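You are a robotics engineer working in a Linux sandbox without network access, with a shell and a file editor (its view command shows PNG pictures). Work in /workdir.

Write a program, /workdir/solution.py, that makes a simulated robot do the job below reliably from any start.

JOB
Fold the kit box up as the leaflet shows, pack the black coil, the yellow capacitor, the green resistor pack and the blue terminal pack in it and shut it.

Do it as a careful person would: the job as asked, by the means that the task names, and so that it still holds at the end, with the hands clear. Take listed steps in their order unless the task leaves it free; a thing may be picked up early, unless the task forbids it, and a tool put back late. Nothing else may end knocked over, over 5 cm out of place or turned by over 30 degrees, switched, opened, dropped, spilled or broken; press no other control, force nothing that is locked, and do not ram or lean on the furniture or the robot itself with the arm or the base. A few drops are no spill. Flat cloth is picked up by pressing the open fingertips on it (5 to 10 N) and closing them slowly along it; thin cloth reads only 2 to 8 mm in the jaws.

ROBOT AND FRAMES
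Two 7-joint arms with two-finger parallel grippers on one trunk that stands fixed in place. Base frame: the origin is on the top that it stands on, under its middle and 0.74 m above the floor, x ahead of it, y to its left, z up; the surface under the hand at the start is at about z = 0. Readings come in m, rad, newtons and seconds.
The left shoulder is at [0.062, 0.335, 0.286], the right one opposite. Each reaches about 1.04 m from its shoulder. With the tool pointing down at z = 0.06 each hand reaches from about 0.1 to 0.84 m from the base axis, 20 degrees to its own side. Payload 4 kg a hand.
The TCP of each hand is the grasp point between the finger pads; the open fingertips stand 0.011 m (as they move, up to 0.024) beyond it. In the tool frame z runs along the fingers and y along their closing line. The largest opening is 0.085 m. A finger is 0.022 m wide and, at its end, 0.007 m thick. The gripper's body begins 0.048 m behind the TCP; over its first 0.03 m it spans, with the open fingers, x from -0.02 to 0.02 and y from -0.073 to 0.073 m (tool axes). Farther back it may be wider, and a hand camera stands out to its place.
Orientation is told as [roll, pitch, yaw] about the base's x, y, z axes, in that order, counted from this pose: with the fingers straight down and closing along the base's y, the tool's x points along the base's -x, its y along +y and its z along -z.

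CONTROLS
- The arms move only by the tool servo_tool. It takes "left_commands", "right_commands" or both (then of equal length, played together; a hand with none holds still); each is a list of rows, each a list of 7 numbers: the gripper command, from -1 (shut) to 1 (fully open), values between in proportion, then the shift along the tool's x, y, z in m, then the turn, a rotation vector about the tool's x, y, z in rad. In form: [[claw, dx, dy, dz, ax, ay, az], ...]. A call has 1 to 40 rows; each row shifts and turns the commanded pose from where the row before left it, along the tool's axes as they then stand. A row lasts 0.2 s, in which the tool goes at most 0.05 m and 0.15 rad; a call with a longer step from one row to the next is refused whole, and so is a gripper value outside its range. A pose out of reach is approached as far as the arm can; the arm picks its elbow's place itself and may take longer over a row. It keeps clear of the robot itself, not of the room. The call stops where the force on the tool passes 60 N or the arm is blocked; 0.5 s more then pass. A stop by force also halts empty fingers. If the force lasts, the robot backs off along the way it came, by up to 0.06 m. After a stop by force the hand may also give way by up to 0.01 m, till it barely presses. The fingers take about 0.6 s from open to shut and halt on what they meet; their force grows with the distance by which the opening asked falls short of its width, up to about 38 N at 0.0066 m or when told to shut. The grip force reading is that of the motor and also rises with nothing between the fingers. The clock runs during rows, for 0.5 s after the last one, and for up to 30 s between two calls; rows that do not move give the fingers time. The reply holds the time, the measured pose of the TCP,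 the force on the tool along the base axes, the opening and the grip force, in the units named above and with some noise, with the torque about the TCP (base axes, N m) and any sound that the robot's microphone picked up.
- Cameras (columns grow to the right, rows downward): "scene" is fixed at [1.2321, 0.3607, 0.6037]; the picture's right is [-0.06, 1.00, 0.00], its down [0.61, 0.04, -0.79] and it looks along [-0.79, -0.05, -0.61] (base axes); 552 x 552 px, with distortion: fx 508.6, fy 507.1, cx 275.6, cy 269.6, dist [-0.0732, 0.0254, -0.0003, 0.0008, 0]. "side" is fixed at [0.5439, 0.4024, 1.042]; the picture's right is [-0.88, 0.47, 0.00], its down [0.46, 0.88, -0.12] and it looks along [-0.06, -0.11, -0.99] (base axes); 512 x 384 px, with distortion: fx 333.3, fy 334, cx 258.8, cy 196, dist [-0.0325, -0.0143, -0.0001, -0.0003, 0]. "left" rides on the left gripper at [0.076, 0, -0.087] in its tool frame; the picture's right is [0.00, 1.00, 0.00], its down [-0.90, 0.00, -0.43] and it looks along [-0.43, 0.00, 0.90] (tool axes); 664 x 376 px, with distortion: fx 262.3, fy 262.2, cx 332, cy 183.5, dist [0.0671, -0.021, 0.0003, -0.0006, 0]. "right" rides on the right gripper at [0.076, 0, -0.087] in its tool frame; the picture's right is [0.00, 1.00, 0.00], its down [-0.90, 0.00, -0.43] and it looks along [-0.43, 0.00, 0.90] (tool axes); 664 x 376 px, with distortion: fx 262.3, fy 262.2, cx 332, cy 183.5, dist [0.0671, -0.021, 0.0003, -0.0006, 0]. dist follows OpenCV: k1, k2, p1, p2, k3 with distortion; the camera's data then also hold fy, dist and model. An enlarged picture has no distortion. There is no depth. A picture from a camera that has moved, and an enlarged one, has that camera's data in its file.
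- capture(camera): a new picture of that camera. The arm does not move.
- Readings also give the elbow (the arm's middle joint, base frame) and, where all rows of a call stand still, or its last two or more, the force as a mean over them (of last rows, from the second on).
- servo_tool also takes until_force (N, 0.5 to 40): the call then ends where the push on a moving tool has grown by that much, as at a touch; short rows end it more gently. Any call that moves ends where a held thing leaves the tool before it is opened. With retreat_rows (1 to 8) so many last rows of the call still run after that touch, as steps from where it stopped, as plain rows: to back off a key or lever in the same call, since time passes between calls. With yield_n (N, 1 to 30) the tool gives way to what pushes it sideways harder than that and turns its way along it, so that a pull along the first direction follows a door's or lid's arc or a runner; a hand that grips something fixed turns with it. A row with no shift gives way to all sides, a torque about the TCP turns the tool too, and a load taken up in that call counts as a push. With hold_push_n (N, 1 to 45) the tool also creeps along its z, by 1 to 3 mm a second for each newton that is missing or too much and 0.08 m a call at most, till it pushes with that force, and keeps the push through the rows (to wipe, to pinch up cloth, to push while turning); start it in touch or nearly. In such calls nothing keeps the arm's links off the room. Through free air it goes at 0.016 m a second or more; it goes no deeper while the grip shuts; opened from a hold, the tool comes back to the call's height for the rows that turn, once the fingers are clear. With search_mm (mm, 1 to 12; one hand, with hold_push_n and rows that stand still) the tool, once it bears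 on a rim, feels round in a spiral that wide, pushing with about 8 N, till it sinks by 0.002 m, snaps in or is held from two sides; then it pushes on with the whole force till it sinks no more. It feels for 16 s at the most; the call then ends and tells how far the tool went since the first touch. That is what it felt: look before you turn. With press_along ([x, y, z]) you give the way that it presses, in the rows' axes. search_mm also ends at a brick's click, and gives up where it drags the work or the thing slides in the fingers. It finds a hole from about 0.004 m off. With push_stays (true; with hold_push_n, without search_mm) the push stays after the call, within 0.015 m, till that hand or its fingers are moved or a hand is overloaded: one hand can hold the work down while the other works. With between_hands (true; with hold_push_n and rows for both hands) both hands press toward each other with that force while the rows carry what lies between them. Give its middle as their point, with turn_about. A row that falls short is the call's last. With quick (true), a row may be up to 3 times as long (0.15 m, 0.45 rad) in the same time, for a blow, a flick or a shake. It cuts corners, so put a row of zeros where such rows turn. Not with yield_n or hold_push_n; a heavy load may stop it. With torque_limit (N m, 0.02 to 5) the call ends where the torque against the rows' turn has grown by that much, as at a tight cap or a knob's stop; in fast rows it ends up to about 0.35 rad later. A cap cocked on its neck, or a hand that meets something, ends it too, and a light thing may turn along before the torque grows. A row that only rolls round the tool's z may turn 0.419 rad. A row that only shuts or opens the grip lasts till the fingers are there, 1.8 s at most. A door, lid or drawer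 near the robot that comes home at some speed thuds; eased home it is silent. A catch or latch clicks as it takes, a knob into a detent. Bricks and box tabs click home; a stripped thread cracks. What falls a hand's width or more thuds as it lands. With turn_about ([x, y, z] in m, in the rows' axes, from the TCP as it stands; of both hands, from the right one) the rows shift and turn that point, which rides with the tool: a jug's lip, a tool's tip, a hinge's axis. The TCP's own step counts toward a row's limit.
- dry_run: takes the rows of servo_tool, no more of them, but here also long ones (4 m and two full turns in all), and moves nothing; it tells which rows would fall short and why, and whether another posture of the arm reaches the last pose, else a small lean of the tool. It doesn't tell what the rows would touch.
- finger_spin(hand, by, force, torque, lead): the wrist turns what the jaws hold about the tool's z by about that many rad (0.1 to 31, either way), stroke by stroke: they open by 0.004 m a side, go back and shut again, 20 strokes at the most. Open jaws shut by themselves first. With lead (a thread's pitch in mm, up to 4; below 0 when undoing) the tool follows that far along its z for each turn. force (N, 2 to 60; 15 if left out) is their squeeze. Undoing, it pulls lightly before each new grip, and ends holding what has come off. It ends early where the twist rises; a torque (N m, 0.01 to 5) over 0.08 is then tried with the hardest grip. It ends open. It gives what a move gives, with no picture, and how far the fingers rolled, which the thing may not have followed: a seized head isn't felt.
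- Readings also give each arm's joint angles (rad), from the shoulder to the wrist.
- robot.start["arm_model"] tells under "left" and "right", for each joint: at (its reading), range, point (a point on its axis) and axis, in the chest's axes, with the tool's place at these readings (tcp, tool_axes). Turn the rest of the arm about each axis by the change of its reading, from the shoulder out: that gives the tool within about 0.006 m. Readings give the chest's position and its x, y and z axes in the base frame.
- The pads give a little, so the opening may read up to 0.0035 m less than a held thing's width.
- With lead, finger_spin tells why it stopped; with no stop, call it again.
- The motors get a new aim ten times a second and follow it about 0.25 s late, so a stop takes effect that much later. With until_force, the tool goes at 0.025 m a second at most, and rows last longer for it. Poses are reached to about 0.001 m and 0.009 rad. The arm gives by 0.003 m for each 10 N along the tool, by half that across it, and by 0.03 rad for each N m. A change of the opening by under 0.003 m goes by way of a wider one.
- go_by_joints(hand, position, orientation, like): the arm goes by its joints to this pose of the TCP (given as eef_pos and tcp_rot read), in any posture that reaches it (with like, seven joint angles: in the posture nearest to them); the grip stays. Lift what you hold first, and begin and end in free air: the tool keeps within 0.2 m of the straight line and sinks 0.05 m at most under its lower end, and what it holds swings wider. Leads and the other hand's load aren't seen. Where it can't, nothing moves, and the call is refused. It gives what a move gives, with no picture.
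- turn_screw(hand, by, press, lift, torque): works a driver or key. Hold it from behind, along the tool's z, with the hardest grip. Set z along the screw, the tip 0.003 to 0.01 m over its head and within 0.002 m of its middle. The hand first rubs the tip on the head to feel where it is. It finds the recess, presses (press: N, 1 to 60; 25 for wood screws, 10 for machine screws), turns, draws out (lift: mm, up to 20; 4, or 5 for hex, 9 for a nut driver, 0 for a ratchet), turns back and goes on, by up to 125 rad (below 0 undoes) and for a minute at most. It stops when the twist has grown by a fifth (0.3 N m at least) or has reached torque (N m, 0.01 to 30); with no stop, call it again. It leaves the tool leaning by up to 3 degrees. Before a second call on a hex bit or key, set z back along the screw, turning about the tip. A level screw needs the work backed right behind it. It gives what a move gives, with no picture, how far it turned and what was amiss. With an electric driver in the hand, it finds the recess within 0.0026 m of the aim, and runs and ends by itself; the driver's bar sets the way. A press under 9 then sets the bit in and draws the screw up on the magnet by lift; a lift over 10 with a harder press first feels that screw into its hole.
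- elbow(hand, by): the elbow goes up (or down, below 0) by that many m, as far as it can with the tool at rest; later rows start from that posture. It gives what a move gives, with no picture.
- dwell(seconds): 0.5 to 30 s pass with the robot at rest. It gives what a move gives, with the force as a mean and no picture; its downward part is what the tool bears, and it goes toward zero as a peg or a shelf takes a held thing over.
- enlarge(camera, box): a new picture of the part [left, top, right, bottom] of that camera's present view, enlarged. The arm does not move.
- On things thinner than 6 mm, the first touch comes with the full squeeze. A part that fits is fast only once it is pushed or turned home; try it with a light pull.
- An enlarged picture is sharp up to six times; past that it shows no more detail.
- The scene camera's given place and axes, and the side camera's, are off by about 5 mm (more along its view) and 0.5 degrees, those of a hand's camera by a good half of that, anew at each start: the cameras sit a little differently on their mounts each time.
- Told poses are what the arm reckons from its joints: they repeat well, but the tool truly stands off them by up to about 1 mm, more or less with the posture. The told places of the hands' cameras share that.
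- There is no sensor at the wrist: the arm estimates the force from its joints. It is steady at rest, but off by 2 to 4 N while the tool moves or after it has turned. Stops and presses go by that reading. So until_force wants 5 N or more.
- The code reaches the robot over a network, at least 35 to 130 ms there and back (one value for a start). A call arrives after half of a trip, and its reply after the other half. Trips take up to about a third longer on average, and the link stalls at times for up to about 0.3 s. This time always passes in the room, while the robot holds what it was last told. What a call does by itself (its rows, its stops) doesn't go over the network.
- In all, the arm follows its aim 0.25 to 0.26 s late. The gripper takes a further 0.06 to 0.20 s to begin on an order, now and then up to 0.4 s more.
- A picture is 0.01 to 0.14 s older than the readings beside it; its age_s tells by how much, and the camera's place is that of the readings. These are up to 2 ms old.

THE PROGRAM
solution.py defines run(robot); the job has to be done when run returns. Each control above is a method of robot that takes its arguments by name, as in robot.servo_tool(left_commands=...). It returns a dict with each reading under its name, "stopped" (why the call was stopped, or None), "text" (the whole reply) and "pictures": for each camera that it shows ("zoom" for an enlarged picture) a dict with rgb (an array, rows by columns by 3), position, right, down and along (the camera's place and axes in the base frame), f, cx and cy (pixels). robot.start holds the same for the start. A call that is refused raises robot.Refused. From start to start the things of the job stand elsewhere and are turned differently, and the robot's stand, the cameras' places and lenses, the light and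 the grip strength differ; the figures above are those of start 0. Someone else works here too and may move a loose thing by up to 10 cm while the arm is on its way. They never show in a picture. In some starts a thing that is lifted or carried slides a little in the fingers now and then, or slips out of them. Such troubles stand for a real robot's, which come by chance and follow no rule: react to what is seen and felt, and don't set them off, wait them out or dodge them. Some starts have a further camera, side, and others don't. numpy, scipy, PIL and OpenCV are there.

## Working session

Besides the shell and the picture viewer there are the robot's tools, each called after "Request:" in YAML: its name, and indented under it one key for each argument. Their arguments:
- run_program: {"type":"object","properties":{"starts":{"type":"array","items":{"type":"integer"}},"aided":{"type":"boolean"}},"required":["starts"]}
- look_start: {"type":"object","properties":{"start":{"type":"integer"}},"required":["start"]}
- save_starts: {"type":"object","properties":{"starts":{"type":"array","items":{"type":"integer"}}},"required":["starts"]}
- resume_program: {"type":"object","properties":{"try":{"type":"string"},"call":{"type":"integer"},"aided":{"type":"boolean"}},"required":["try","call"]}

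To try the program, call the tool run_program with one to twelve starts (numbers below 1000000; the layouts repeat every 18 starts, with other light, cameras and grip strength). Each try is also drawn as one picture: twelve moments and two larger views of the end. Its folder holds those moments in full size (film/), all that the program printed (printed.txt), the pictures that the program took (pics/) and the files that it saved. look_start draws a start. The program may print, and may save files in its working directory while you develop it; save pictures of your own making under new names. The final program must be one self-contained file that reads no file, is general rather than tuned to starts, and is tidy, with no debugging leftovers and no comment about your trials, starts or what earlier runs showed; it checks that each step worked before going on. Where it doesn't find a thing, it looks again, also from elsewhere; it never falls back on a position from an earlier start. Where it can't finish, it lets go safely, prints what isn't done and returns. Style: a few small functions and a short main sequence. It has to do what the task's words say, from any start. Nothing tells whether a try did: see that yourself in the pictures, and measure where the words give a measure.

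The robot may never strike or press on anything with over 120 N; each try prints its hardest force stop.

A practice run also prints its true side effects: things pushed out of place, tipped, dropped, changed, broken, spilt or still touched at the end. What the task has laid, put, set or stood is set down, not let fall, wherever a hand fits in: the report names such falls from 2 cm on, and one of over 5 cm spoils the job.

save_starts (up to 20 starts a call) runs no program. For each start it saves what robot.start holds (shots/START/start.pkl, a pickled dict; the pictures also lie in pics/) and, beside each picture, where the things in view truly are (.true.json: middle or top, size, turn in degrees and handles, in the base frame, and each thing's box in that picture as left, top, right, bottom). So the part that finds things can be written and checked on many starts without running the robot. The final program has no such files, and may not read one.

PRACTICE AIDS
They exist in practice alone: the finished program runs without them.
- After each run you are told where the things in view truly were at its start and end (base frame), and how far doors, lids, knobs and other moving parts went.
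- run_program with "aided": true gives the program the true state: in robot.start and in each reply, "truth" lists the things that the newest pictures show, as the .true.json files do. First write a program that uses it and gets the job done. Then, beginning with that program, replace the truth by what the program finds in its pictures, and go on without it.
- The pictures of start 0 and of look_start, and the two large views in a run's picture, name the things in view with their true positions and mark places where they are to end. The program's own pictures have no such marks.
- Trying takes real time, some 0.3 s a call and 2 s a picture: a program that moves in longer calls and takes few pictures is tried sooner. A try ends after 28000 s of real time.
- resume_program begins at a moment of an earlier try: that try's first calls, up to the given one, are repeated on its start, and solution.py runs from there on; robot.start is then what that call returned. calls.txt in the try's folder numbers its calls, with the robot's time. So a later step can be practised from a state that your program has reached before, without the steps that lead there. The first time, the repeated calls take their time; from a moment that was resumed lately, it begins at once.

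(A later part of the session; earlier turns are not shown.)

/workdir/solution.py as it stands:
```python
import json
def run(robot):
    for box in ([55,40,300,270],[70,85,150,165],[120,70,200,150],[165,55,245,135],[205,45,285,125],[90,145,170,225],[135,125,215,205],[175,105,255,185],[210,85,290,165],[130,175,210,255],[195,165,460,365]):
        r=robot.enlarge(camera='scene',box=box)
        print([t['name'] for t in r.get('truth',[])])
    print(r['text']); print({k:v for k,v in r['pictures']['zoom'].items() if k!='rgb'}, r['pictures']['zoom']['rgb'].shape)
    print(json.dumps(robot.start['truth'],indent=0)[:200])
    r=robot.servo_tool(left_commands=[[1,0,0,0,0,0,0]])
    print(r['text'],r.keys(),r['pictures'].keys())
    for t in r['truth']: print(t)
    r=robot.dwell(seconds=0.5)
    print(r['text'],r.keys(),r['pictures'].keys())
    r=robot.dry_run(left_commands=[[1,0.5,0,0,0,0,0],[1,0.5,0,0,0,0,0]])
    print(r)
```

```bash
cd /workdir; ls runs/003_start13 runs/003_start13/*/; cut -c1-700 runs/003_start13/printed.txt | head -120; cat runs/003_start13/calls.txt
```

```text
runs/003_start13:
calls.txt
film
film.png
pics
printed.txt
solution.py

runs/003_start13/film/:
00_0s.png
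01_0s.png
02_0s.png
03_0s.png
04_0s.png
05_0s.png
06_3s.png
07_3s.png
08_3s.png
09_3s.png
10_3s.png
11_3s.png

runs/003_start13/pics/:
000_left.json
000_left.png
000_right.json
000_right.png
000_scene.json
000_scene.png
000_side.json
000_side.png
001_zoom.json
001_zoom.png
002_zoom.json
002_zoom.png
003_zoom.json
003_zoom.png
004_zoom.json
004_zoom.png
005_zoom.json
005_zoom.png
006_zoom.json
006_zoom.png
007_zoom.json
007_zoom.png
008_zoom.json
008_zoom.png
009_zoom.json
009_zoom.png
010_zoom.json
010_zoom.png
011_zoom.json
011_zoom.png
['kit box', 'black coil', 'kit box inside', 'yellow capacitor', 'green resistor pack', 'blue terminal pack', 'leaflet', 'kit box right side', 'kit box left side', 'kit box right back ear', 'kit box left back ear', 'kit box right front ear', 'kit box left front ear', 'kit box back wall', 'kit box left lid wing', 'kit box right lid wing']
['kit box', 'black coil', 'kit box inside', 'yellow capacitor', 'green resistor pack', 'blue terminal pack', 'leaflet', 'kit box right side', 'kit box left side', 'kit box right back ear', 'kit box left back ear', 'kit box right front ear', 'kit box left front ear', 'kit box back wall', 'kit box left lid wing', 'kit box right lid wing']
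['kit box', 'black coil', 'kit box inside', 'yellow capacitor', 'green resistor pack', 'blue terminal pack', 'leaflet', 'kit box right side', 'kit box left side', 'kit box right back ear', 'kit box left back ear', 'kit box right front ear', 'kit box left front ear', 'kit box back wall', 'kit box left lid wing', 'kit box right lid wing']
['kit box', 'black coil', 'kit box inside', 'yellow capacitor', 'green resistor pack', 'blue terminal pack', 'leaflet', 'kit box right side', 'kit box left side', 'kit box right back ear', 'kit box left back ear', 'kit box right front ear', 'kit box left front ear', 'kit box back wall', 'kit box left lid wing', 'kit box right lid wing']
['kit box', 'black coil', 'kit box inside', 'yellow capacitor', 'green resistor pack', 'blue terminal pack', 'leaflet', 'kit box right side', 'kit box left side', 'kit box right back ear', 'kit box left back ear', 'kit box right front ear', 'kit box left front ear', 'kit box back wall', 'kit box left lid wing', 'kit box right lid wing']
['kit box', 'black coil', 'kit box inside', 'yellow capacitor', 'green resistor pack', 'blue terminal pack', 'leaflet', 'kit box right side', 'kit box left side', 'kit box right back ear', 'kit box left back ear', 'kit box right front ear', 'kit box left front ear', 'kit box back wall', 'kit box left lid wing', 'kit box right lid wing']
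['kit box', 'black coil', 'kit box inside', 'yellow capacitor', 'green resistor pack', 'blue terminal pack', 'leaflet', 'kit box right side', 'kit box left side', 'kit box right back ear', 'kit box left back ear', 'kit box right front ear', 'kit box left front ear', 'kit box back wall', 'kit box left lid wing', 'kit box right lid wing']
['kit box', 'black coil', 'kit box inside', 'yellow capacitor', 'green resistor pack', 'blue terminal pack', 'leaflet', 'kit box right side', 'kit box left side', 'kit box right back ear', 'kit box left back ear', 'kit box right front ear', 'kit box left front ear', 'kit box back wall', 'kit box left lid wing', 'kit box right lid wing']
['kit box', 'black coil', 'kit box inside', 'yellow capacitor', 'green resistor pack', 'blue terminal pack', 'leaflet', 'kit box right side', 'kit box left side', 'kit box right back ear', 'kit box left back ear', 'kit box right front ear', 'kit box left front ear', 'kit box back wall', 'kit box left lid wing', 'kit box right lid wing']
['kit box', 'black coil', 'kit box inside', 'yellow capacitor', 'green resistor pack', 'blue terminal pack', 'leaflet', 'kit box right side', 'kit box left side', 'kit box right back ear', 'kit box left back ear', 'kit box right front ear', 'kit box left front ear', 'kit box back wall', 'kit box left lid wing', 'kit box right lid wing']
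['kit box', 'black coil', 'kit box inside', 'yellow capacitor', 'green resistor pack', 'blue terminal pack', 'leaflet', 'kit box right side', 'kit box left side', 'kit box right back ear', 'kit box left back ear', 'kit box right front ear', 'kit box left front ear', 'kit box back wall', 'kit box left lid wing', 'kit box right lid wing']
2.07 times; it has an f, cx and cy of its own
{'position': array([1.0853, 0.601 , 0.7703]), 'right': array([-0.6288,  0.7776,  0.    ]), 'down': array([ 0.5476,  0.4428, -0.7099]), 'along': array([-0.552 , -0.4464, -0.7043]), 'f': 1226.4, 'cx': 167.3, 'cy': 285.5, 'age_s': 0.028} (552, 552, 3)
[
{
"name": "kit box",
"centre": [
0.428,
0.177,
0.002
],
"size": [
0.173,
0.183,
0.003
],
"yaw": 86.0,
"tilt": 0,
"foot_top_z": [
0.0,
0.003
]
},
{
"name": "black coil",
"centre": [
0.666,
0.323,
0.0
time: 2.2
left_eef_pos: [0.4152, 0.3514, 0.3154]
left_tcp_rot: [0.0, 0.0, 0.002]
left_contact_force: [0.1, 0.5, 0.4]
left_mean force: [-0.07, 0.25, 0.43]
left_ft_torque: [-0.1, 0.03, 0.03]
left_opening: 0.0853
left_gripper_force: 0.0
left_joint angles: [2.054, -0.773, 1.269, 1.728, 0.733, 1.663, 2.33]
left_elbow: [0.2031, 0.5822, 0.591]
right_eef_pos: [0.3764, -0.0055, 0.3181]
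right_tcp_rot: [0.0, 0.0, 0.0]
right_contact_force: [-0.2, -0.1, 0.2]
right_mean force: [-0.22, -0.03, 0.25]
right_ft_torque: [0.03, -0.04, 0.01]
right_opening: 0.0853
right_gripper_force: 0.1
right_joint angles: [0.794, 0.347, -0.002, 1.396, 0.0, 1.398, 2.346]
right_elbow: [0.1639, -0.2319, 0.682]
left joints allow a turn about the tool's z of: [1.047, -6.283]
chest position: [0.0, 0.0001, 0.2857]
chest axes: [[1.0, 0.0, 0.0], [0.0, 1.0, 0.0], [0.0, 0.0, 1.0]] dict_keys(['stopped', 'text', 'time', 'left_eef_pos', 'left_tcp_rot', 'left_contact_force', 'left_mean force', 'left_ft_torque', 'left_opening', 'left_gripper_force', 'left_joint angles', 'left_elbow', 'right_eef_pos', 'right_tcp_rot', 'right_contact_force', 'right_mean force', 'right_ft_torque', 'right_opening', 'right_gripper_force', 'right_joint angles', 'right_elbow', "left joints allow a turn about the tool's z of", 'chest position', 'chest axes', 'truth', 'pictures']) dict_keys([])
{'name': 'kit box', 'centre': [0.428, 0.177, 0.002], 'size': [0.173, 0.183, 0.003], 'yaw': 86.0, 'tilt': 0, 'foot_top_z': [0.0, 0.003]}
{'name': 'black coil', 'centre': [0.666, 0.323, 0.011], 'size': [0.048, 0.048, 0.021], 'yaw': -84.0, 'tilt': 0, 'foot_top_z': [0.0, 0.021]}
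{'name': 'kit box inside', 'top': [0.426, 0.177, 0.003], 'size': [0.146, 0.146], 'yaw': 86.0}
{'name': 'yellow capacitor', 'centre': [0.771, 0.206, 0.011], 'size': [0.046, 0.032, 0.021], 'yaw': -178.0, 'tilt': 0, 'foot_top_z': [0.0, 0.021]}
{'name': 'green resistor pack', 'centre': [0.731, 0.107, 0.009], 'size': [0.066, 0.036, 0.018], 'yaw': -41.0, 'tilt': 0, 'foot_top_z': [0.0, 0.018]}
{'name': 'blue terminal pack', 'centre': [0.886, 0.166, 0.011], 'size': [0.062, 0.044, 0.021], 'yaw': 166.0, 'tilt': 0, 'foot_top_z': [0.0, 0.021]}
{'name': 'leaflet', 'centre': [0.405, -0.159, 0.133], 'size': [0.42, 0.193, 0.265], 'yaw': 173.0, 'tilt': 0, 'foot_top_z': [0.0, 0.265]}
{'name': 'kit box right side', 'centre': [0.437, 0.289, 0.002], 'moves': 'turns', 'axis': [1.0, -0.08, 0.0], 'pivot': [0.435, 0.263, 0.002], 'now': 0.0, 'shut_open': [90.0, 0.0]}
{'name': 'kit box left side', 'centre': [0.419, 0.065, 0.002], 'moves': 'turns', 'axis': [-1.0, 0.08, 0.0], 'pivot': [0.421, 0.091, 0.002], 'now': 0.0, 'shut_open': [90.0, 0.0]}
{'name': 'kit box right back ear', 'centre': [0.32, 0.298, 0.002], 'handles': [[0.298, 0.295, 0.002]], 'moves': 'turns', 'axis': [0.08, 1.0, 0.0], 'pivot': [0.349, 0.296, 0.002], 'now': 0.0, 'shut_open': [90.0, 0.0]}
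{'name': 'kit box left back ear', 'centre': [0.303, 0.074, 0.002], 'handles': [[0.282, 0.086, 0.002]], 'moves': 'turns', 'axis': [0.08, 1.0, 0.0], 'pivot': [0.331, 0.072, 0.002], 'now': 0.0, 'shut_open': [90.0, 0.0]}
{'name': 'kit box right front ear', 'centre': [0.554, 0.28, 0.002], 'handles': [[0.576, 0.274, 0.002]], 'moves': 'turns', 'axis': [-0.08, -1.0, 0.0], 'pivot': [0.525, 0.283, 0.002], 'now': -0.0, 'shut_open': [90.0, 0.0]}
{'name': 'kit box left front ear', 'centre': [0.536, 0.056, 0.002], 'handles': [[0.56, 0.065, 0.002]], 'moves': 'turns', 'axis': [-0.08, -1.0, 0.0], 'pivot': [0.507, 0.058, 0.002], 'now': -0.0, 'shut_open': [90.0, 0.0]}
{'name': 'kit box back wall', 'centre': [0.311, 0.186, 0.002], 'moves': 'turns', 'axis': [0.08, 1.0, 0.0], 'pivot': [0.337, 0.184, 0.002], 'now': -0.0, 'shut_open': [90.0, 0.0]}
{'name': 'kit box left lid wing', 'centre': [0.188, 0.093, 0.002], 'handles': [[0.175, 0.079, 0.002]], 'moves': 'turns', 'axis': [-1.0, 0.08, 0.0], 'pivot': [0.193, 0.113, 0.002], 'now': 0.0, 'shut_open': [90.0, 0.0]}
{'name': 'kit box right lid wing', 'centre': [0.204, 0.297, 0.002], 'handles': [[0.193, 0.313, 0.002]], 'moves': 'turns', 'axis': [1.0, -0.08, 0.0], 'pivot': [0.206, 0.277, 0.002], 'now': 0.0, 'shut_open': [90.0, 0.0]}
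time: 3.3
left_eef_pos: [0.4152, 0.3514, 0.3154]
left_tcp_rot: [0.0, 0.0, 0.002]
left_contact_force: [-0.7, -0.1, 0.2]
left_mean force: [-0.2, 0.23, 0.31]
left_ft_torque: [0.0, -0.11, 0.05]
left_opening: 0.0853
left_gripper_force: 0.0
left_joint angles: [2.054, -0.773, 1.269, 1.728, 0.733, 1.663, 2.33]
left_elbow: [0.2031, 0.5822, 0.591]
right_eef_pos: [0.3764, -0.0055, 0.3181]
right_tcp_rot: [0.0, 0.0, 0.0]
right_contact_force: [-0.3, 0.1, 0.3]
right_mean force: [-0.3, -0.02, 0.27]
right_ft_torque: [-0.02, -0.05, 0.01]
right_opening: 0.0853
right_gripper_force: 0.1
right_joint angles: [0.794, 0.347, -0.002, 1.396, 0.0, 1.398, 2.346]
right_elbow: [0.1639, -0.2319, 0.682]
chest position: [0.0, 0.0001, 0.2857]
chest axes: [[1.0, 0.0, 0.0], [0.0, 1.0, 0.0], [0.0, 0.0, 1.0]] dict_keys(['stopped', 'text', 'time', 'left_eef_pos', 'left_tcp_rot', 'left_contact_force', 'left_mean force', 'left_ft_torque', 'left_opening', 'left_gripper_force', 'left_joint angles', 'left_elbow', 'right_eef_pos', 'right_tcp_rot', 'right_contact_force', 'right_mean force', 'right_ft_torque', 'right_opening', 'right_gripper_force', 'right_joint angles', 'right_elbow', 'chest position', 'chest axes', 'truth', 'pictures']) dict_keys([])
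{'stopped': None, 'text': "left hand would fall short: row 1, 2 (row 1: the arm would meet the robot's body; short by 0.219 m and 0.0 rad; another posture of the arm reaches the last pose)", 'left hand would fall short': "row 1, 2 (row 1: the arm would meet the robot's body; short by 0.219 m and 0.0 rad; another posture of the arm reaches the last pose)", 'truth': [{'name': 'kit box', 'centre': [0.428, 0.177, 0.002], 'size': [0.173, 0.183, 0.003], 'yaw': 86.0, 'tilt': 0, 'foot_top_z': [0.0, 0.003]}, {'name': 'black coil', 'centre': [0.666, 0.323, 0.011], 'size': [0.048, 0.048, 0.021], 'yaw': -84.0, 'tilt': 0, 'foot_top_z': [0.0, 0.021]}, {'name': 'kit box inside', 'top': [0.426, 0.177, 0.003
1 0.1 s enlarge
2 0.2 s enlarge
3 0.3 s enlarge
4 0.5 s enlarge
5 0.6 s enlarge
6 0.7 s enlarge
7 0.8 s enlarge
8 1.0 s enlarge
9 1.1 s enlarge
10 1.2 s enlarge
11 1.3 s enlarge
12 2.2 s servo_tool
13 3.3 s dwell
14 3.4 s dry_run
```

```bash
cd /workdir; python3 -c "
from PIL import Image
im=Image.new('RGB',(552*3,552*3))
for i in range(9):
    im.paste(Image.open(f'runs/003_start13/pics/{i+1:03d}_zoom.png'),((i%3)*552,(i//3)*552))
im.save('tmp/a.png')"
```

```text
(no output)
```

View /workdir/tmp/a.png

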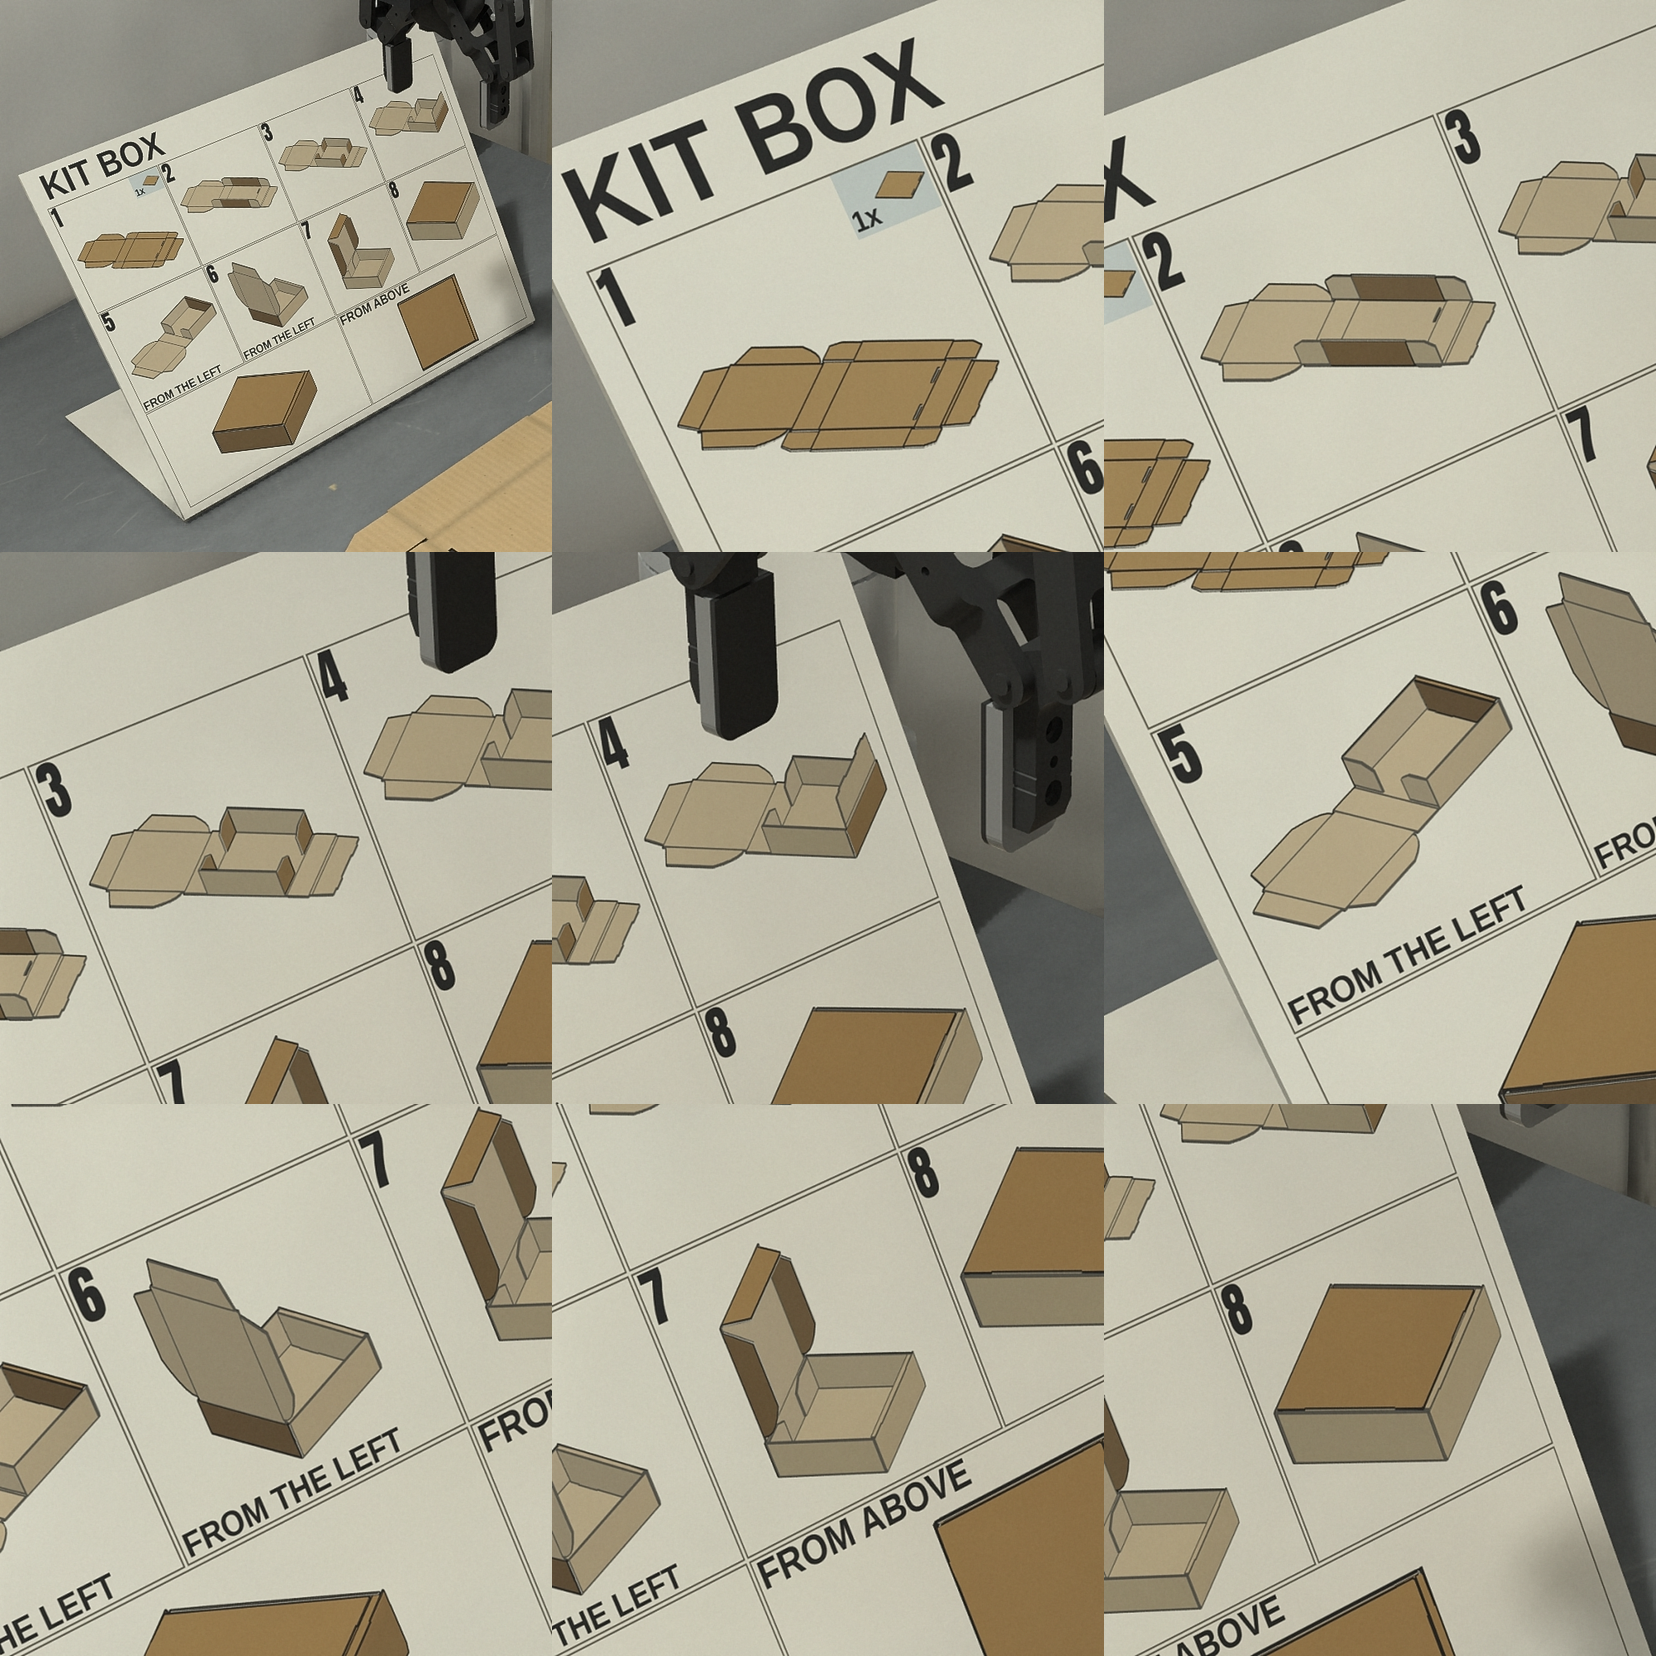

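```bash
mkdir -p /workdir/dev; cd /workdir/dev; cat > base.py <<'E'
import numpy as np, json, pickle
from scipy.spatial.transform import Rotation as Rot
np.set_printoptions(precision=4, suppress=True, linewidth=200)
R0 = np.diag([-1.0, 1, -1])
def A(*a): return np.array(a, float)
def unit(v): return np.asarray(v, float) / np.linalg.norm(v)
def rot(axis, deg): return Rot.from_rotvec(unit(axis) * np.radians(deg)).as_matrix()
X, Y, Z = np.eye(3)
class Rig:
    def __init__(s, robot):
        s.robot = robot; s.r = robot.start; s.cmd = {}; s.claw = {}; s.T = {}
        for h in ('left', 'right'):
            s.cmd[h] = s.pose(h); s.claw[h] = float(np.clip(s.r[h + '_opening'] / 0.0425 - 1, -1, 1))
        s.note(s.r)
    def note(s, r):
        if 'left_eef_pos' in r: s.r = r
        s.now = {t['name'].replace('kit box ', ''): t for t in r.get('truth', [])}
        s.T.update(s.now)
        return r
    def pose(s, h):
        return np.array(s.r[h + '_eef_pos']), Rot.from_euler('xyz', s.r[h + '_tcp_rot']).as_matrix() @ R0
    def rows(s, h, way, step, turn):
        p, R = s.cmd[h]; out = []
        for w in way:
            q, Q = w[0], w[1]
            if len(w) > 2: s.claw[h] = float(np.clip(w[2] / 0.0425 - 1, -1, 1))
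            rv = Rot.from_matrix(R.T @ Q).as_rotvec()
            n = int(max(1, np.ceil(np.linalg.norm(q - p) / step), np.ceil(np.linalg.norm(rv) / turn)))
            d = (q - p) / n
            for i in range(n):
                out.append([s.claw[h], *map(float, R.T @ d), *map(float, rv / n)])
                R = R @ Rot.from_rotvec(rv / n).as_matrix()
            p, R = q, Q
        s.cmd[h] = (p, R)
        return out
    def go(s, step=0.04, turn=0.14, left=None, right=None, **kw):
        rows = {h: s.rows(h, w, step, turn) for h, w in (('left', left), ('right', right)) if w}
        n = max(map(len, rows.values()))
        for h in rows: rows[h] += [[s.claw[h], 0, 0, 0, 0, 0, 0]] * (n - len(rows[h]))
        for i in range(0, n, 40):
            r = s.note(s.robot.servo_tool(**{h + '_commands': v[i:i + 40] for h, v in rows.items()}, **kw))
            for k in r:
                if 'sound' in k or 'heard' in k: print('   SOUND', k, r[k])
            if r['stopped']:
                print('   stopped:', r['stopped'])
                for h in rows: s.cmd[h] = s.pose(h)
                break
        return r
    def mv(s, h, way, **kw): return s.go(**{h: way}, **kw)
    def show(s, h, tag=''):
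        p, R = s.pose(h); q, Q = s.cmd[h]
        print(tag, h, 't', s.r['time'], 'p', p, 'err mm', np.round((p - q) * 1000, 1), 'rerr', np.round(np.degrees(Rot.from_matrix(R @ Q.T).as_rotvec()), 1), 'F', s.r.get(h + '_mean force', s.r[h + '_contact_force']), 'open', s.r[h + '_opening'])
    def box(s):
        b = s.T['kit box']; c = A(*b['centre'][:2], 0)
        k = [t for n, t in s.now.items() if n in ('left side', 'right side', 'front wall', 'back wall')]
        ref = {'left side': -90, 'right side': 90, 'front wall': 0, 'back wall': 180}
        zs = sum(complex(*(np.array(t['pivot'][:2]) - c[:2])) * np.exp(-1j * np.radians(ref[t['name'][8:]])) for t in k) + 0.1 * np.exp(1j * np.radians(b['yaw'] - 90))
        return c, rot(Z, np.degrees(np.angle(zs)))
    def angles(s, tag=''):
        b = s.now.get('kit box', {})
        print(tag, 'box', b.get('centre'), b.get('yaw'), b.get('tilt'), ' '.join(''.join(w[0] for w in n.split()).upper() + '=%d' % t['now'] for n, t in sorted(s.now.items()) if 'now' in t))
E
cat > mk.sh <<'E'
#!/bin/bash
cat "$@" > /workdir/solution.py; python3 -m py_compile /workdir/solution.py; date
E
chmod +x mk.sh
cat > e1.py <<'E'
def run(robot):
    g = Rig(robot); c, B = g.box(); print(c, B)
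    Rl = B @ rot(Y, 25.4) @ R0
    for u in (0.12, -0.04, -0.15):
        cam = c + B @ A(u, 0, 0.30)
        g.mv('left', [(cam - Rl @ A(0.076, 0, -0.087), Rl)]); g.show('left')
        r = g.note(robot.enlarge(camera='left', box=[182, 0 if u<-0.1 else 98, 482, 170 if u<-0.1 else 268])); print(list(g.now))
    for n, t in g.T.items():
        if 'pivot' in t: print(n, 'piv', B.T @ (t['pivot'] - c), 'cen', B.T @ (t['centre'] - c))
    p = A(0.62, -0.0, 0.04)
    for op in (0.085, 0.04, 0.0):
        g.mv('left', [(p + Z * 0.1, R0, op), (p, R0)]); g.show('left')
        r = g.mv('left', [(p - Z * 0.04, R0)], step=0.002, until_force=5); g.show('left', 'touch')
        g.note(robot.dwell(seconds=0.6)); g.show('left', 'dwell')
    print(r['text'])
    q = g.cmd['left'][0]
    for i in range(1,4):
        g.mv('left', [(q - Z * 0.001*i, R0)] * 3); g.show('left', 'press')
    for i in range(2):
        g.mv('left', [(q - Z * 0.003, R0)] * 3); g.show('left', 'still')
    for i in (2,1,0,-1,-2,-3):
        g.mv('left', [(q - Z * 0.001*i, R0)] * 3); g.show('left', 'back')
    sc = robot.start['pictures']['scene']
    def zoom(P, w):
        d = P - sc['position']; x = sc['cx'] + sc['f'] * (d @ sc['right']) / (d @ sc['along']); y = sc['cy'] + sc['f'] * (d @ sc['down']) / (d @ sc['along'])
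        robot.enlarge(camera='scene', box=[x - w, y - w, x + w, y + w])
    zoom(q, 45)
    # photograph the left hand from the side with the right hand's camera
    g.mv('left', [(p + Z * 0.2, R0), (A(0.62, 0.33, 0.33), R0)])
    Rr = rot(X, 64.6) @ rot(Z, 90) @ R0
    g.mv('right', [(A(0.45, 0.0, 0.42), R0), (A(0.62, 0.0, 0.46), Rr)]); g.show('right')
    for yaw, op in ((0, 0), (-90, 0), (-90, 0.04), (-90, 0.085)):
        g.mv('left', [(A(0.62, 0.33, 0.33), rot(Z, yaw) @ R0, op)] * 4); g.show('left')
        robot.enlarge(camera='right', box=[172, 83, 492, 263])
E
./mk.sh base.py e1.py
```

```text
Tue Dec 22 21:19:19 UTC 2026
```

Request:
run_program:
  starts: [13]
  aided: true

```text
start 13: the program ran to its end; ended at 54 s after 37 calls; force stops 0; side effects: none; picture: runs/004_start13/film.png
truly, at the start (base frame, m): kit box middle [0.428, 0.177, 0.002], turned 86.0 degrees; black coil middle [0.666, 0.323, 0.011], turned -84.0 degrees; kit box inside top [0.426, 0.177, 0.003], turned 86.0 degrees; yellow capacitor middle [0.771, 0.206, 0.011], turned -178.0 degrees; green resistor pack middle [0.731, 0.107, 0.009], turned -41.0 degrees; blue terminal pack middle [0.886, 0.166, 0.011], turned 166.0 degrees; leaflet middle [0.405, -0.159, 0.133], turned 173.0 degrees; kit box right side middle [0.437, 0.289, 0.002], turned to 0.0 degrees (shut 90.0, open 0.0); kit box left side middle [0.419, 0.065, 0.002], turned to 0.0 degrees (shut 90.0, open 0.0); kit box right back ear middle [0.32, 0.298, 0.002], turned to 0.0 degrees (shut 90.0, open 0.0); kit box left back ear middle [0.303, 0.074, 0.002], turned to 0.0 degrees (shut 90.0, open 0.0); kit box right front ear middle [0.554, 0.28, 0.002], turned to -0.0 degrees (shut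 90.0, open 0.0); kit box left front ear middle [0.536, 0.056, 0.002], turned to -0.0 degrees (shut 90.0, open 0.0); kit box back wall middle [0.311, 0.186, 0.002], turned to -0.0 degrees (shut 90.0, open 0.0); kit box left lid wing middle [0.188, 0.093, 0.002], turned to 0.0 degrees (shut 90.0, open 0.0); kit box right lid wing middle [0.204, 0.297, 0.002], turned to 0.0 degrees (shut 90.0, open 0.0)
truly, at the end (base frame, m): kit box middle [0.428, 0.177, 0.002], turned 86.0 degrees; black coil middle [0.666, 0.323, 0.011], turned -84.0 degrees; kit box inside top [0.426, 0.177, 0.003], turned 86.0 degrees; yellow capacitor middle [0.771, 0.206, 0.011], turned -178.0 degrees; green resistor pack middle [0.731, 0.107, 0.009], turned -41.0 degrees; blue terminal pack middle [0.886, 0.166, 0.011], turned 166.0 degrees; kit box left front ear middle [0.536, 0.056, 0.002], turned to -0.0 degrees (shut 90.0, open 0.0); kit box front wall middle [0.545, 0.168, 0.002], turned to -0.0 degrees (shut 90.0, open 0.0); kit box wall top middle [0.574, 0.166, 0.002], turned to -0.0 degrees (shut 90.0, open 0.0); kit box left side middle [0.419, 0.065, 0.002], turned to 0.0 degrees (shut 90.0, open 0.0); kit box inner wall middle [0.602, 0.164, 0.002], turned to 0.0 degrees (shut 90.0, open 0.0); leaflet middle [0.405, -0.159, 0.133], turned 173.0 degrees; kit box right front ear middle [0.554, 0.28, 0.002], turned to -0.0 degrees (shut 90.0, open 0.0); kit box left back ear middle [0.303, 0.074, 0.002], turned to 0.0 degrees (shut 90.0, open 0.0); kit box right side middle [0.437, 0.289, 0.002], turned to 0.0 degrees (shut 90.0, open 0.0); kit box back wall middle [0.311, 0.186, 0.002], turned to -0.0 degrees (shut 90.0, open 0.0)
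truly, parts that move: kit box right side turns from 90 (shut) to 0 (open) degrees: 0 at the start, 0 to 0 on the way, 0 at the end; kit box left side turns from 90 (shut) to 0 (open) degrees: 0 at the start, 0 to 0 on the way, 0 at the end; kit box right back ear turns from 90 (shut) to 0 (open) degrees: 0 at the start, 0 to 0 on the way, 0 at the end; kit box left back ear turns from 90 (shut) to 0 (open) degrees: 0 at the start, 0 to 0 on the way, 0 at the end; kit box right front ear turns from 90 (shut) to 0 (open) degrees: -0 at the start, -0 to -0 on the way, -0 at the end; kit box left front ear turns from 90 (shut) to 0 (open) degrees: -0 at the start, -0 to -0 on the way, -0 at the end; kit box back wall turns from 90 (shut) to 0 (open) degrees: -0 at the start, -0 to -0 on the way, -0 at the end; kit box left lid wing turns from 90 (shut) to 0 (open) degrees: 0 at the start, 0 to 0 on the way, 0 at the end
: [0.0, 0.0, 0.0]
right_contact_force: [0.1, -0.3, 0.8]
right_ft_torque: [0.19, -0.11, -0.07]
right_opening: 0.0853
right_gripper_force: 0.1
right_joint angles: [0.794, 0.347, -0.002, 1.396, 0.0, 1.398, 2.346]
right_elbow: [0.1639, -0.2319, 0.681]
left joints allow a turn about the tool's z of: [1.047, -5.061]
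chest position: [0.0, 0.0001, 0.2857]
chest axes: [[1.0, 0.0, 0.0], [0.0, 1.0, 0.0], [0.0, 0.0, 1.0]]
press left t 28.4 p [0.5324 0.0582 0.142 ] err mm [-87.6  58.2 143. ] rerr [-0.5  5.7 -0.6] F [0.9, -1.58, -0.38] open 0.0
press left t 29.6 p [0.5324 0.0584 0.141 ] err mm [-87.6  58.4 143. ] rerr [-0.5  5.7 -0.6] F [-1.07, -1.34, 0.21] open 0.0
press left t 30.8 p [0.5315 0.0575 0.1399] err mm [-88.5  57.5 142.9] rerr [-0.5  5.6 -0.6] F [-0.36, -0.73, -0.47] open 0.0
still left t 32.0 p [0.5316 0.0575 0.14  ] err mm [-88.4  57.5 143. ] rerr [-0.5  5.6 -0.6] F [0.03, -1.42, 0.4] open 0.0
still left t 33.3 p [0.5316 0.0576 0.14  ] err mm [-88.4  57.6 143. ] rerr [-0.5  5.6 -0.6] F [0.27, -2.55, 0.08] open 0.0
back left t 34.5 p [0.5319 0.0582 0.1413] err mm [-88.1  58.2 143.3] rerr [-0.5  5.6 -0.6] F [0.64, -1.98, -0.54] open 0.0
back left t 35.7 p [0.5319 0.0582 0.1424] err mm [-88.1  58.2 143.4] rerr [-0.5  5.6 -0.6] F [0.81, -1.73, -0.9] open 0.0
back left t 37.0 p [0.5319 0.0581 0.1433] err mm [-88.1  58.1 143.3] rerr [-0.5  5.6 -0.6] F [0.39, -1.65, 0.27] open 0.0
back left t 38.2 p [0.532  0.0581 0.1442] err mm [-88.   58.1 143.2] rerr [-0.5  5.6 -0.6] F [-0.58, -1.13, -0.15] open 0.0
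back left t 39.4 p [0.532  0.0579 0.1455] err mm [-88.   57.9 143.5] rerr [-0.5  5.6 -0.6] F [-1.01, -1.16, -0.23] open 0.0
back left t 40.6 p [0.532  0.0581 0.1463] err mm [-88.   58.1 143.3] rerr [-0.5  5.6 -0.6] F [-0.9, -1.27, -1.63] open 0.0
   stopped: stopped in row 13 (right hand): the arm was blocked (upper arm on something outside); the commanded pose is now the measured one
 right t 46.4 p [0.5332 0.0136 0.44  ] err mm [0. 0. 0.] rerr [0. 0. 0.] F [0.1, -0.8, -0.8] open 0.0853
 left t 47.8 p [0.5375 0.0595 0.1977] err mm [ -82.5 -270.5 -132.3] rerr [-0.9  5.7 -0.6] F [0.47, 0.57, -0.88] open 0.0
 left t 50.3 p [0.5366 0.06   0.1971] err mm [ -83.4 -270.  -132.9] rerr [-0.1  5.5 24.9] F [-1.2, 0.2, 0.1] open 0.0
 left t 52.3 p [0.5366 0.0599 0.1969] err mm [ -83.4 -270.1 -133.1] rerr [ 0.   5.6 24.9] F [-1.17, 0.76, -0.24] open 0.04
 left t 54.2 p [0.5366 0.0599 0.1969] err mm [ -83.4 -270.1 -133.1] rerr [ 0.   5.6 24.9] F [-1.08, 1.3, 0.11] open 0.0853
```

```bash
cd /workdir; cut -c1-400 runs/004_start13/printed.txt | head -62
```

```text
[0.428 0.177 0.   ] [[ 0.997   0.0769  0.    ]
 [-0.0769  0.997   0.    ]
 [ 0.      0.      1.    ]]
 left t 2.1 p [0.5743 0.1698 0.1908] err mm [-4.6  4.4  2. ] rerr [-0.  -0.4 -0.1] F [1.8, 0.8, -1.0] open 0.0853
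['kit box', 'black coil', 'inside', 'yellow capacitor', 'green resistor pack', 'blue terminal pack', 'wall top', 'inner wall', 'front wall', 'right front ear', 'left front ear', 'right side', 'left side', 'leaflet', 'back wall', 'left back ear']
 left t 3.7 p [0.4149 0.1819 0.19  ] err mm [-4.5  4.2  1.2] rerr [-0. -1. -0.] F [0.2, 0.8, 1.1] open 0.0853
['kit box', 'black coil', 'inside', 'yellow capacitor', 'green resistor pack', 'blue terminal pack', 'back wall', 'right side', 'left side', 'front wall', 'right back ear', 'left back ear', 'wall top', 'right front ear', 'left front ear', 'inner wall']
 left t 5.1 p [0.3046 0.1903 0.1874] err mm [-5.1  4.2 -1.4] rerr [ 0.  -0.9 -0.2] F [3.0, 0.2, -0.7] open 0.0853
['kit box', 'black coil', 'inside', 'yellow capacitor', 'green resistor pack', 'blue terminal pack', 'back wall', 'lid', 'right back ear', 'left back ear', 'right lid wing', 'left lid wing', 'right side', 'left side', 'leaflet', 'lid flap']
right side piv [0.0004 0.0863 0.002 ] cen [0.0004 0.1124 0.002 ]
left side piv [-0.0004 -0.0863  0.002 ] cen [-0.0004 -0.1124  0.002 ]
right back ear piv [-0.0879  0.1126  0.002 ] cen [-0.117   0.1123  0.002 ]
left back ear piv [-0.0886 -0.1121  0.002 ] cen [-0.1167 -0.1123  0.002 ]
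right front ear piv [0.0886 0.1131 0.002 ] cen [0.1177 0.1124 0.002 ]
left front ear piv [ 0.0879 -0.1126  0.002 ] cen [ 0.117  -0.1123  0.002 ]
back wall piv [-0.0913 -0.      0.002 ] cen [-0.1173 -0.      0.002 ]
left lid wing piv [-0.2294 -0.0819  0.002 ] cen [-0.2328 -0.1022  0.002 ]
right lid wing piv [-0.229   0.0826  0.002 ] cen [-0.2326  0.1024  0.002 ]
wall top piv [ 0.1424 -0.      0.002 ] cen [0.1464 0.0003 0.002 ]
inner wall piv [0.1494 0.0005 0.002 ] cen [0.1745 0.0004 0.002 ]
front wall piv [0.0913 0.     0.002 ] cen [0.1173 0.     0.002 ]
lid piv [-0.1424  0.      0.002 ] cen [-0.2297  0.0003  0.002 ]
lid flap piv [-0.316   0.0007  0.002 ] cen [-0.337   0.0001  0.002 ]
 left t 7.6 p [0.5326 0.0562 0.1546] err mm [-87.4  56.2 114.6] rerr [-0.3  6.  -1.1] F [1.1, 1.0, 0.7] open 0.0853
touch left t 12.2 p [0.5288 0.0557 0.1156] err mm [-91.2  55.7 115.6] rerr [-0.3  5.9 -1.1] F [1.5, -0.3, -1.8] open 0.0853
dwell left t 13.4 p [0.5289 0.0556 0.1158] err mm [-91.1  55.6 115.8] rerr [-0.3  5.9 -1.1] F [1.19, -0.12, -0.95] open 0.0853
 left t 14.5 p [0.5339 0.057  0.1737] err mm [-86.1  57.  133.7] rerr [-0.5  5.7 -1.1] F [-0.4, -0.6, -1.4] open 0.0403
touch left t 19.1 p [0.5305 0.0577 0.1335] err mm [-89.5  57.7 133.5] rerr [-0.5  5.7 -1.1] F [-0.9, 1.6, 1.9] open 0.0403
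dwell left t 20.3 p [0.5304 0.0576 0.1334] err mm [-89.6  57.6 133.4] rerr [-0.5  5.7 -1.1] F [-0.76, 0.19, 1.49] open 0.0403
 left t 21.3 p [0.5362 0.0579 0.1834] err mm [-83.8  57.9 143.4] rerr [-0.5  5.6 -0.5] F [-0.5, 0.0, 1.2] open 0.0
touch left t 25.9 p [0.5323 0.0582 0.1428] err mm [-87.7  58.2 142.8] rerr [-0.6  5.7 -0.5] F [0.6, -1.5, 0.0] open 0.0
dwell left t 27.1 p [0.5323 0.0581 0.1431] err mm [-87.7  58.1 143.1] rerr [-0.6  5.6 -0.6] F [0.49, -1.38, -0.12] open 0.0
time: 25.9
left_eef_pos: [0.5323, 0.0582, 0.1428]
left_tcp_rot: [-0.011, 0.1, -0.01]
left_contact_force: [0.6, -1.5, 0.0]
left_ft_torque: [0.27, 0.24, 0.21]
left_opening: 0.0
left_gripper_force: 21.6
left_joint angles: [3.047, -1.208, 1.663, 1.306, 1.101, 1.609, 1.953]
left_elbow: [0.4501, 0.3542, 0.442]
right_eef_pos: [0.3764, -0.0055, 0.3181]
right_tcp_rot: [0.0, 0.0, 0.0]
right_contact_force: [0.1, -0.3, 0.8]
right_ft_torque: [0.19, -0.11, -0.07]
right_opening: 0.0853
right_gripper_force: 0.1
right_joint angles: [0.794, 0.347, -0.002, 1.396, 0.0, 1.398, 2.346]
right_elbow: [0.1639, -0.2319, 0.681]
left joints allow a turn about the tool's z of: [1.047, -5.061]
chest position: [0.0, 0.0001, 0.2857]
chest axes: [[1.0, 0.0, 0.0], [0.0, 1.0, 0.0], [0.0, 0.0, 1.0]]
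press left t 28.4 p [0.5324 0.0582 0.142 ] err mm [-87.6  58.2 143. ] rerr [-0.5  5.7 -0.6] F [0.9, -1.58, -0.38] open 0.0
press left t 29.6 p [0.5324 0.0584 0.141 ] err mm [-87.6  58.4 143. ] rerr [-0.5  5.7 -0.6] F [-1.07, -1.34, 0.21] open 0.0
press left t 30.8 p [0.5315 0.0575 0.1399] err mm [-88.5  57.5 142.9] rerr [-0.5  5.6 -0.6] F [-0.36, -0.73, -0.47] open 0.0
still left t 32.0 p [0.5316 0.0575 0.14  ] err mm [-88.4  57.5 143. ] rerr [-0.5  5.6 -0.6] F [0.03, -1.42, 0.4] open 0.0
still left t 33.3 p [0.5316 0.0576 0.14  ] err mm [-88.4  57.6 143. ] rerr [-0.5  5.6 -0.6] F [0.27, -2.55, 0.08] open 0.0
back left t 34.5 p [0.5319 0.0582 0.1413] err mm [-88.1  58.2 143.3] rerr [-0.5  5.6 -0.6] F [0.64, -1.98, -0.54] open 0.0
back left t 35.7 p [0.5319 0.0582 0.1424] err mm [-88.1  58.2 143.4] rerr [-0.5  5.6 -0.6] F [0.81, -1.73, -0.9] open 0.0
back left t 37.0 p [0.5319 0.0581 0.1433] err mm [-88.1  58.1 143.3] rerr [-0.5  5.6 -0.6] F [0.39, -1.65, 0.27] open 0.0
back left t 38.2 p [0.532  0.0581 0.1442] err mm [-88.   58.1 143.2] rerr [-0.5  5.6 -0.6] F [-0.58, -1.13, -0.15] open 0.0
back left t 39.4 p [0.532  0.0579 0.1455] err mm [-88.   57.9 143.5] rerr [-0.5  5.6 -0.6] F [-1.01, -1.16, -0.23] open 0.0
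```

View /workdir/runs/004_start13/film.png

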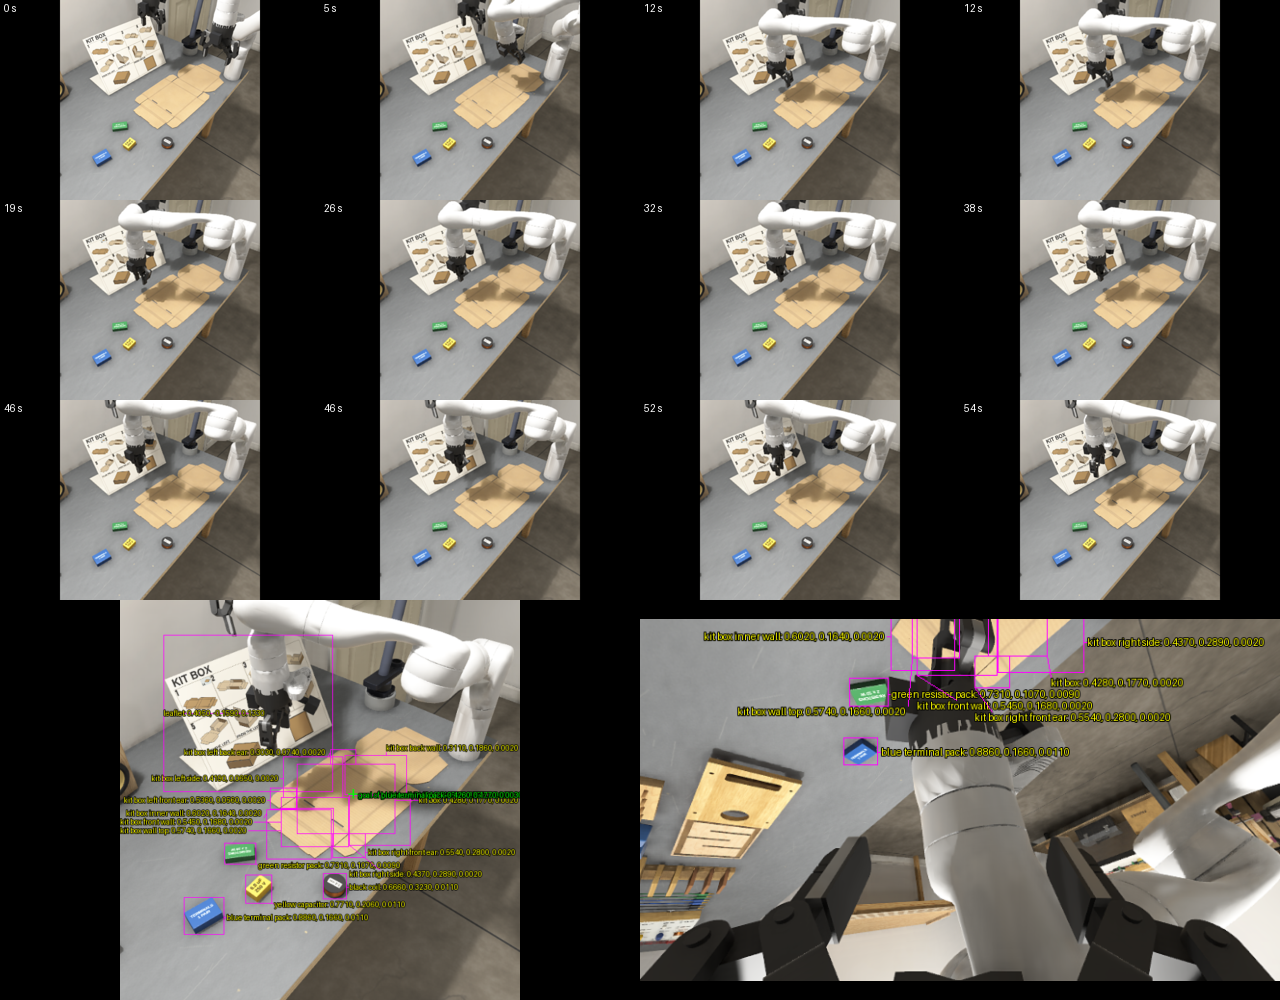

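```bash
cd /workdir/dev; cat > vis.py <<'E'
import numpy as np, json, cv2
from PIL import Image
def load(path):
    d = json.load(open(path + '.json'))
    for k in ('position','right','down','along'): d[k] = np.array(d[k])
    d['rgb'] = np.array(Image.open(path + '.png').convert('RGB')); return d
def project(pic, P):
    d = np.asarray(P) - pic['position']; z = d @ pic['along']; x = d @ pic['right'] / z; y = d @ pic['down'] / z
    k1, k2, p1, p2, k3 = pic.get('dist', [0] * 5); r = x * x + y * y; g = 1 + r * (k1 + r * (k2 + r * k3))
    xd = x * g + 2 * p1 * x * y + p2 * (r + 2 * x * x); yd = y * g + p1 * (r + 2 * y * y) + 2 * p2 * x * y
    return np.stack([pic['cx'] + pic['f'] * xd, pic['cy'] + pic.get('fy', pic['f']) * yd], -1)
def rect(pic, c, B, ur, vr, res, z=0.003):
    u, v = np.meshgrid(np.arange(*ur, res), np.arange(vr[1], vr[0], -res))
    P = c + np.stack([u, v, 0 * u + z], -1) @ B.T
    m = project(pic, P).astype(np.float32)
    return cv2.remap(pic['rgb'], m[..., 0], m[..., 1], cv2.INTER_CUBIC)
def sheet(files, out, cols=3, w=None):
    ims = [Image.open(f).convert('RGB') for f in files]
    w = w or max(i.width for i in ims); ims = [i.resize((w, i.height * w // i.width), Image.LANCZOS) for i in ims]
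    rows = [ims[i:i + cols] for i in range(0, len(ims), cols)]
    im = Image.new('RGB', (w * cols, sum(max(i.height for i in r) for r in rows))); y = 0
    for r in rows:
        for k, i in enumerate(r): im.paste(i, (k * w, y))
        y += max(i.height for i in r)
    im.save(out)
if __name__ == '__main__':
    import sys
    sheet(sys.argv[3:], '/workdir/tmp/a.png', int(sys.argv[1]), int(sys.argv[2]))
E
ls ../runs/004_start13/pics; cat ../runs/004_start13/pics/002_zoom.json; python3 -c "
from vis import *
import glob
fs=sorted(glob.glob('../runs/004_start13/pics/*zoom.png'))[:3]
c=np.array([0.428,0.177,0]);B=np.array([[.997,.0769,0],[-.0769,.997,0],[0,0,1]])
out=None
for f in fs:
    p=load(f[:-4]); print(p['rgb'].shape)
    r=rect(p,c,B,(-0.38,0.22),(-0.15,0.15),0.0004)
    out=r if out is None else np.where(cv2.erode(out.max(2),np.ones((7,7)))[...,None]>0,out,r)
out=out.copy()
for u in np.arange(-0.36,0.22,0.02):
    x=int(round((u+0.38)/0.0004)); cv2.line(out,(x,0),(x,12),(255,0,0),1); cv2.putText(out,'%d'%round(u*1000),(x-15,24),0,0.4,(255,0,0))
    for v in np.arange(-0.14,0.15,0.02): cv2.circle(out,(x,int(round((0.15-v)/0.0004))),1,(255,0,0),-1)
Image.fromarray(out).save('../tmp/a.png')
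"
```

```text
000_left.json
000_left.png
000_right.json
000_right.png
000_scene.json
000_scene.png
000_side.json
000_side.png
002_zoom.json
002_zoom.png
004_zoom.json
004_zoom.png
007_zoom.json
007_zoom.png
033_zoom.json
033_zoom.png
038_zoom.json
038_zoom.png
040_zoom.json
040_zoom.png
043_zoom.json
043_zoom.png
045_zoom.json
045_zoom.png
{"position": [0.5413, 0.173, 0.3016], "right": [0.0785, 0.9969, 0.0008], "down": [0.9968, -0.0785, 0.0083], "along": [0.0084, 0.0001, -1.0], "f": 585.2, "cx": 331.6, "cy": 189.4, "age_s": 0.054}(377, 664, 3)
(377, 664, 3)
(377, 664, 3)
```

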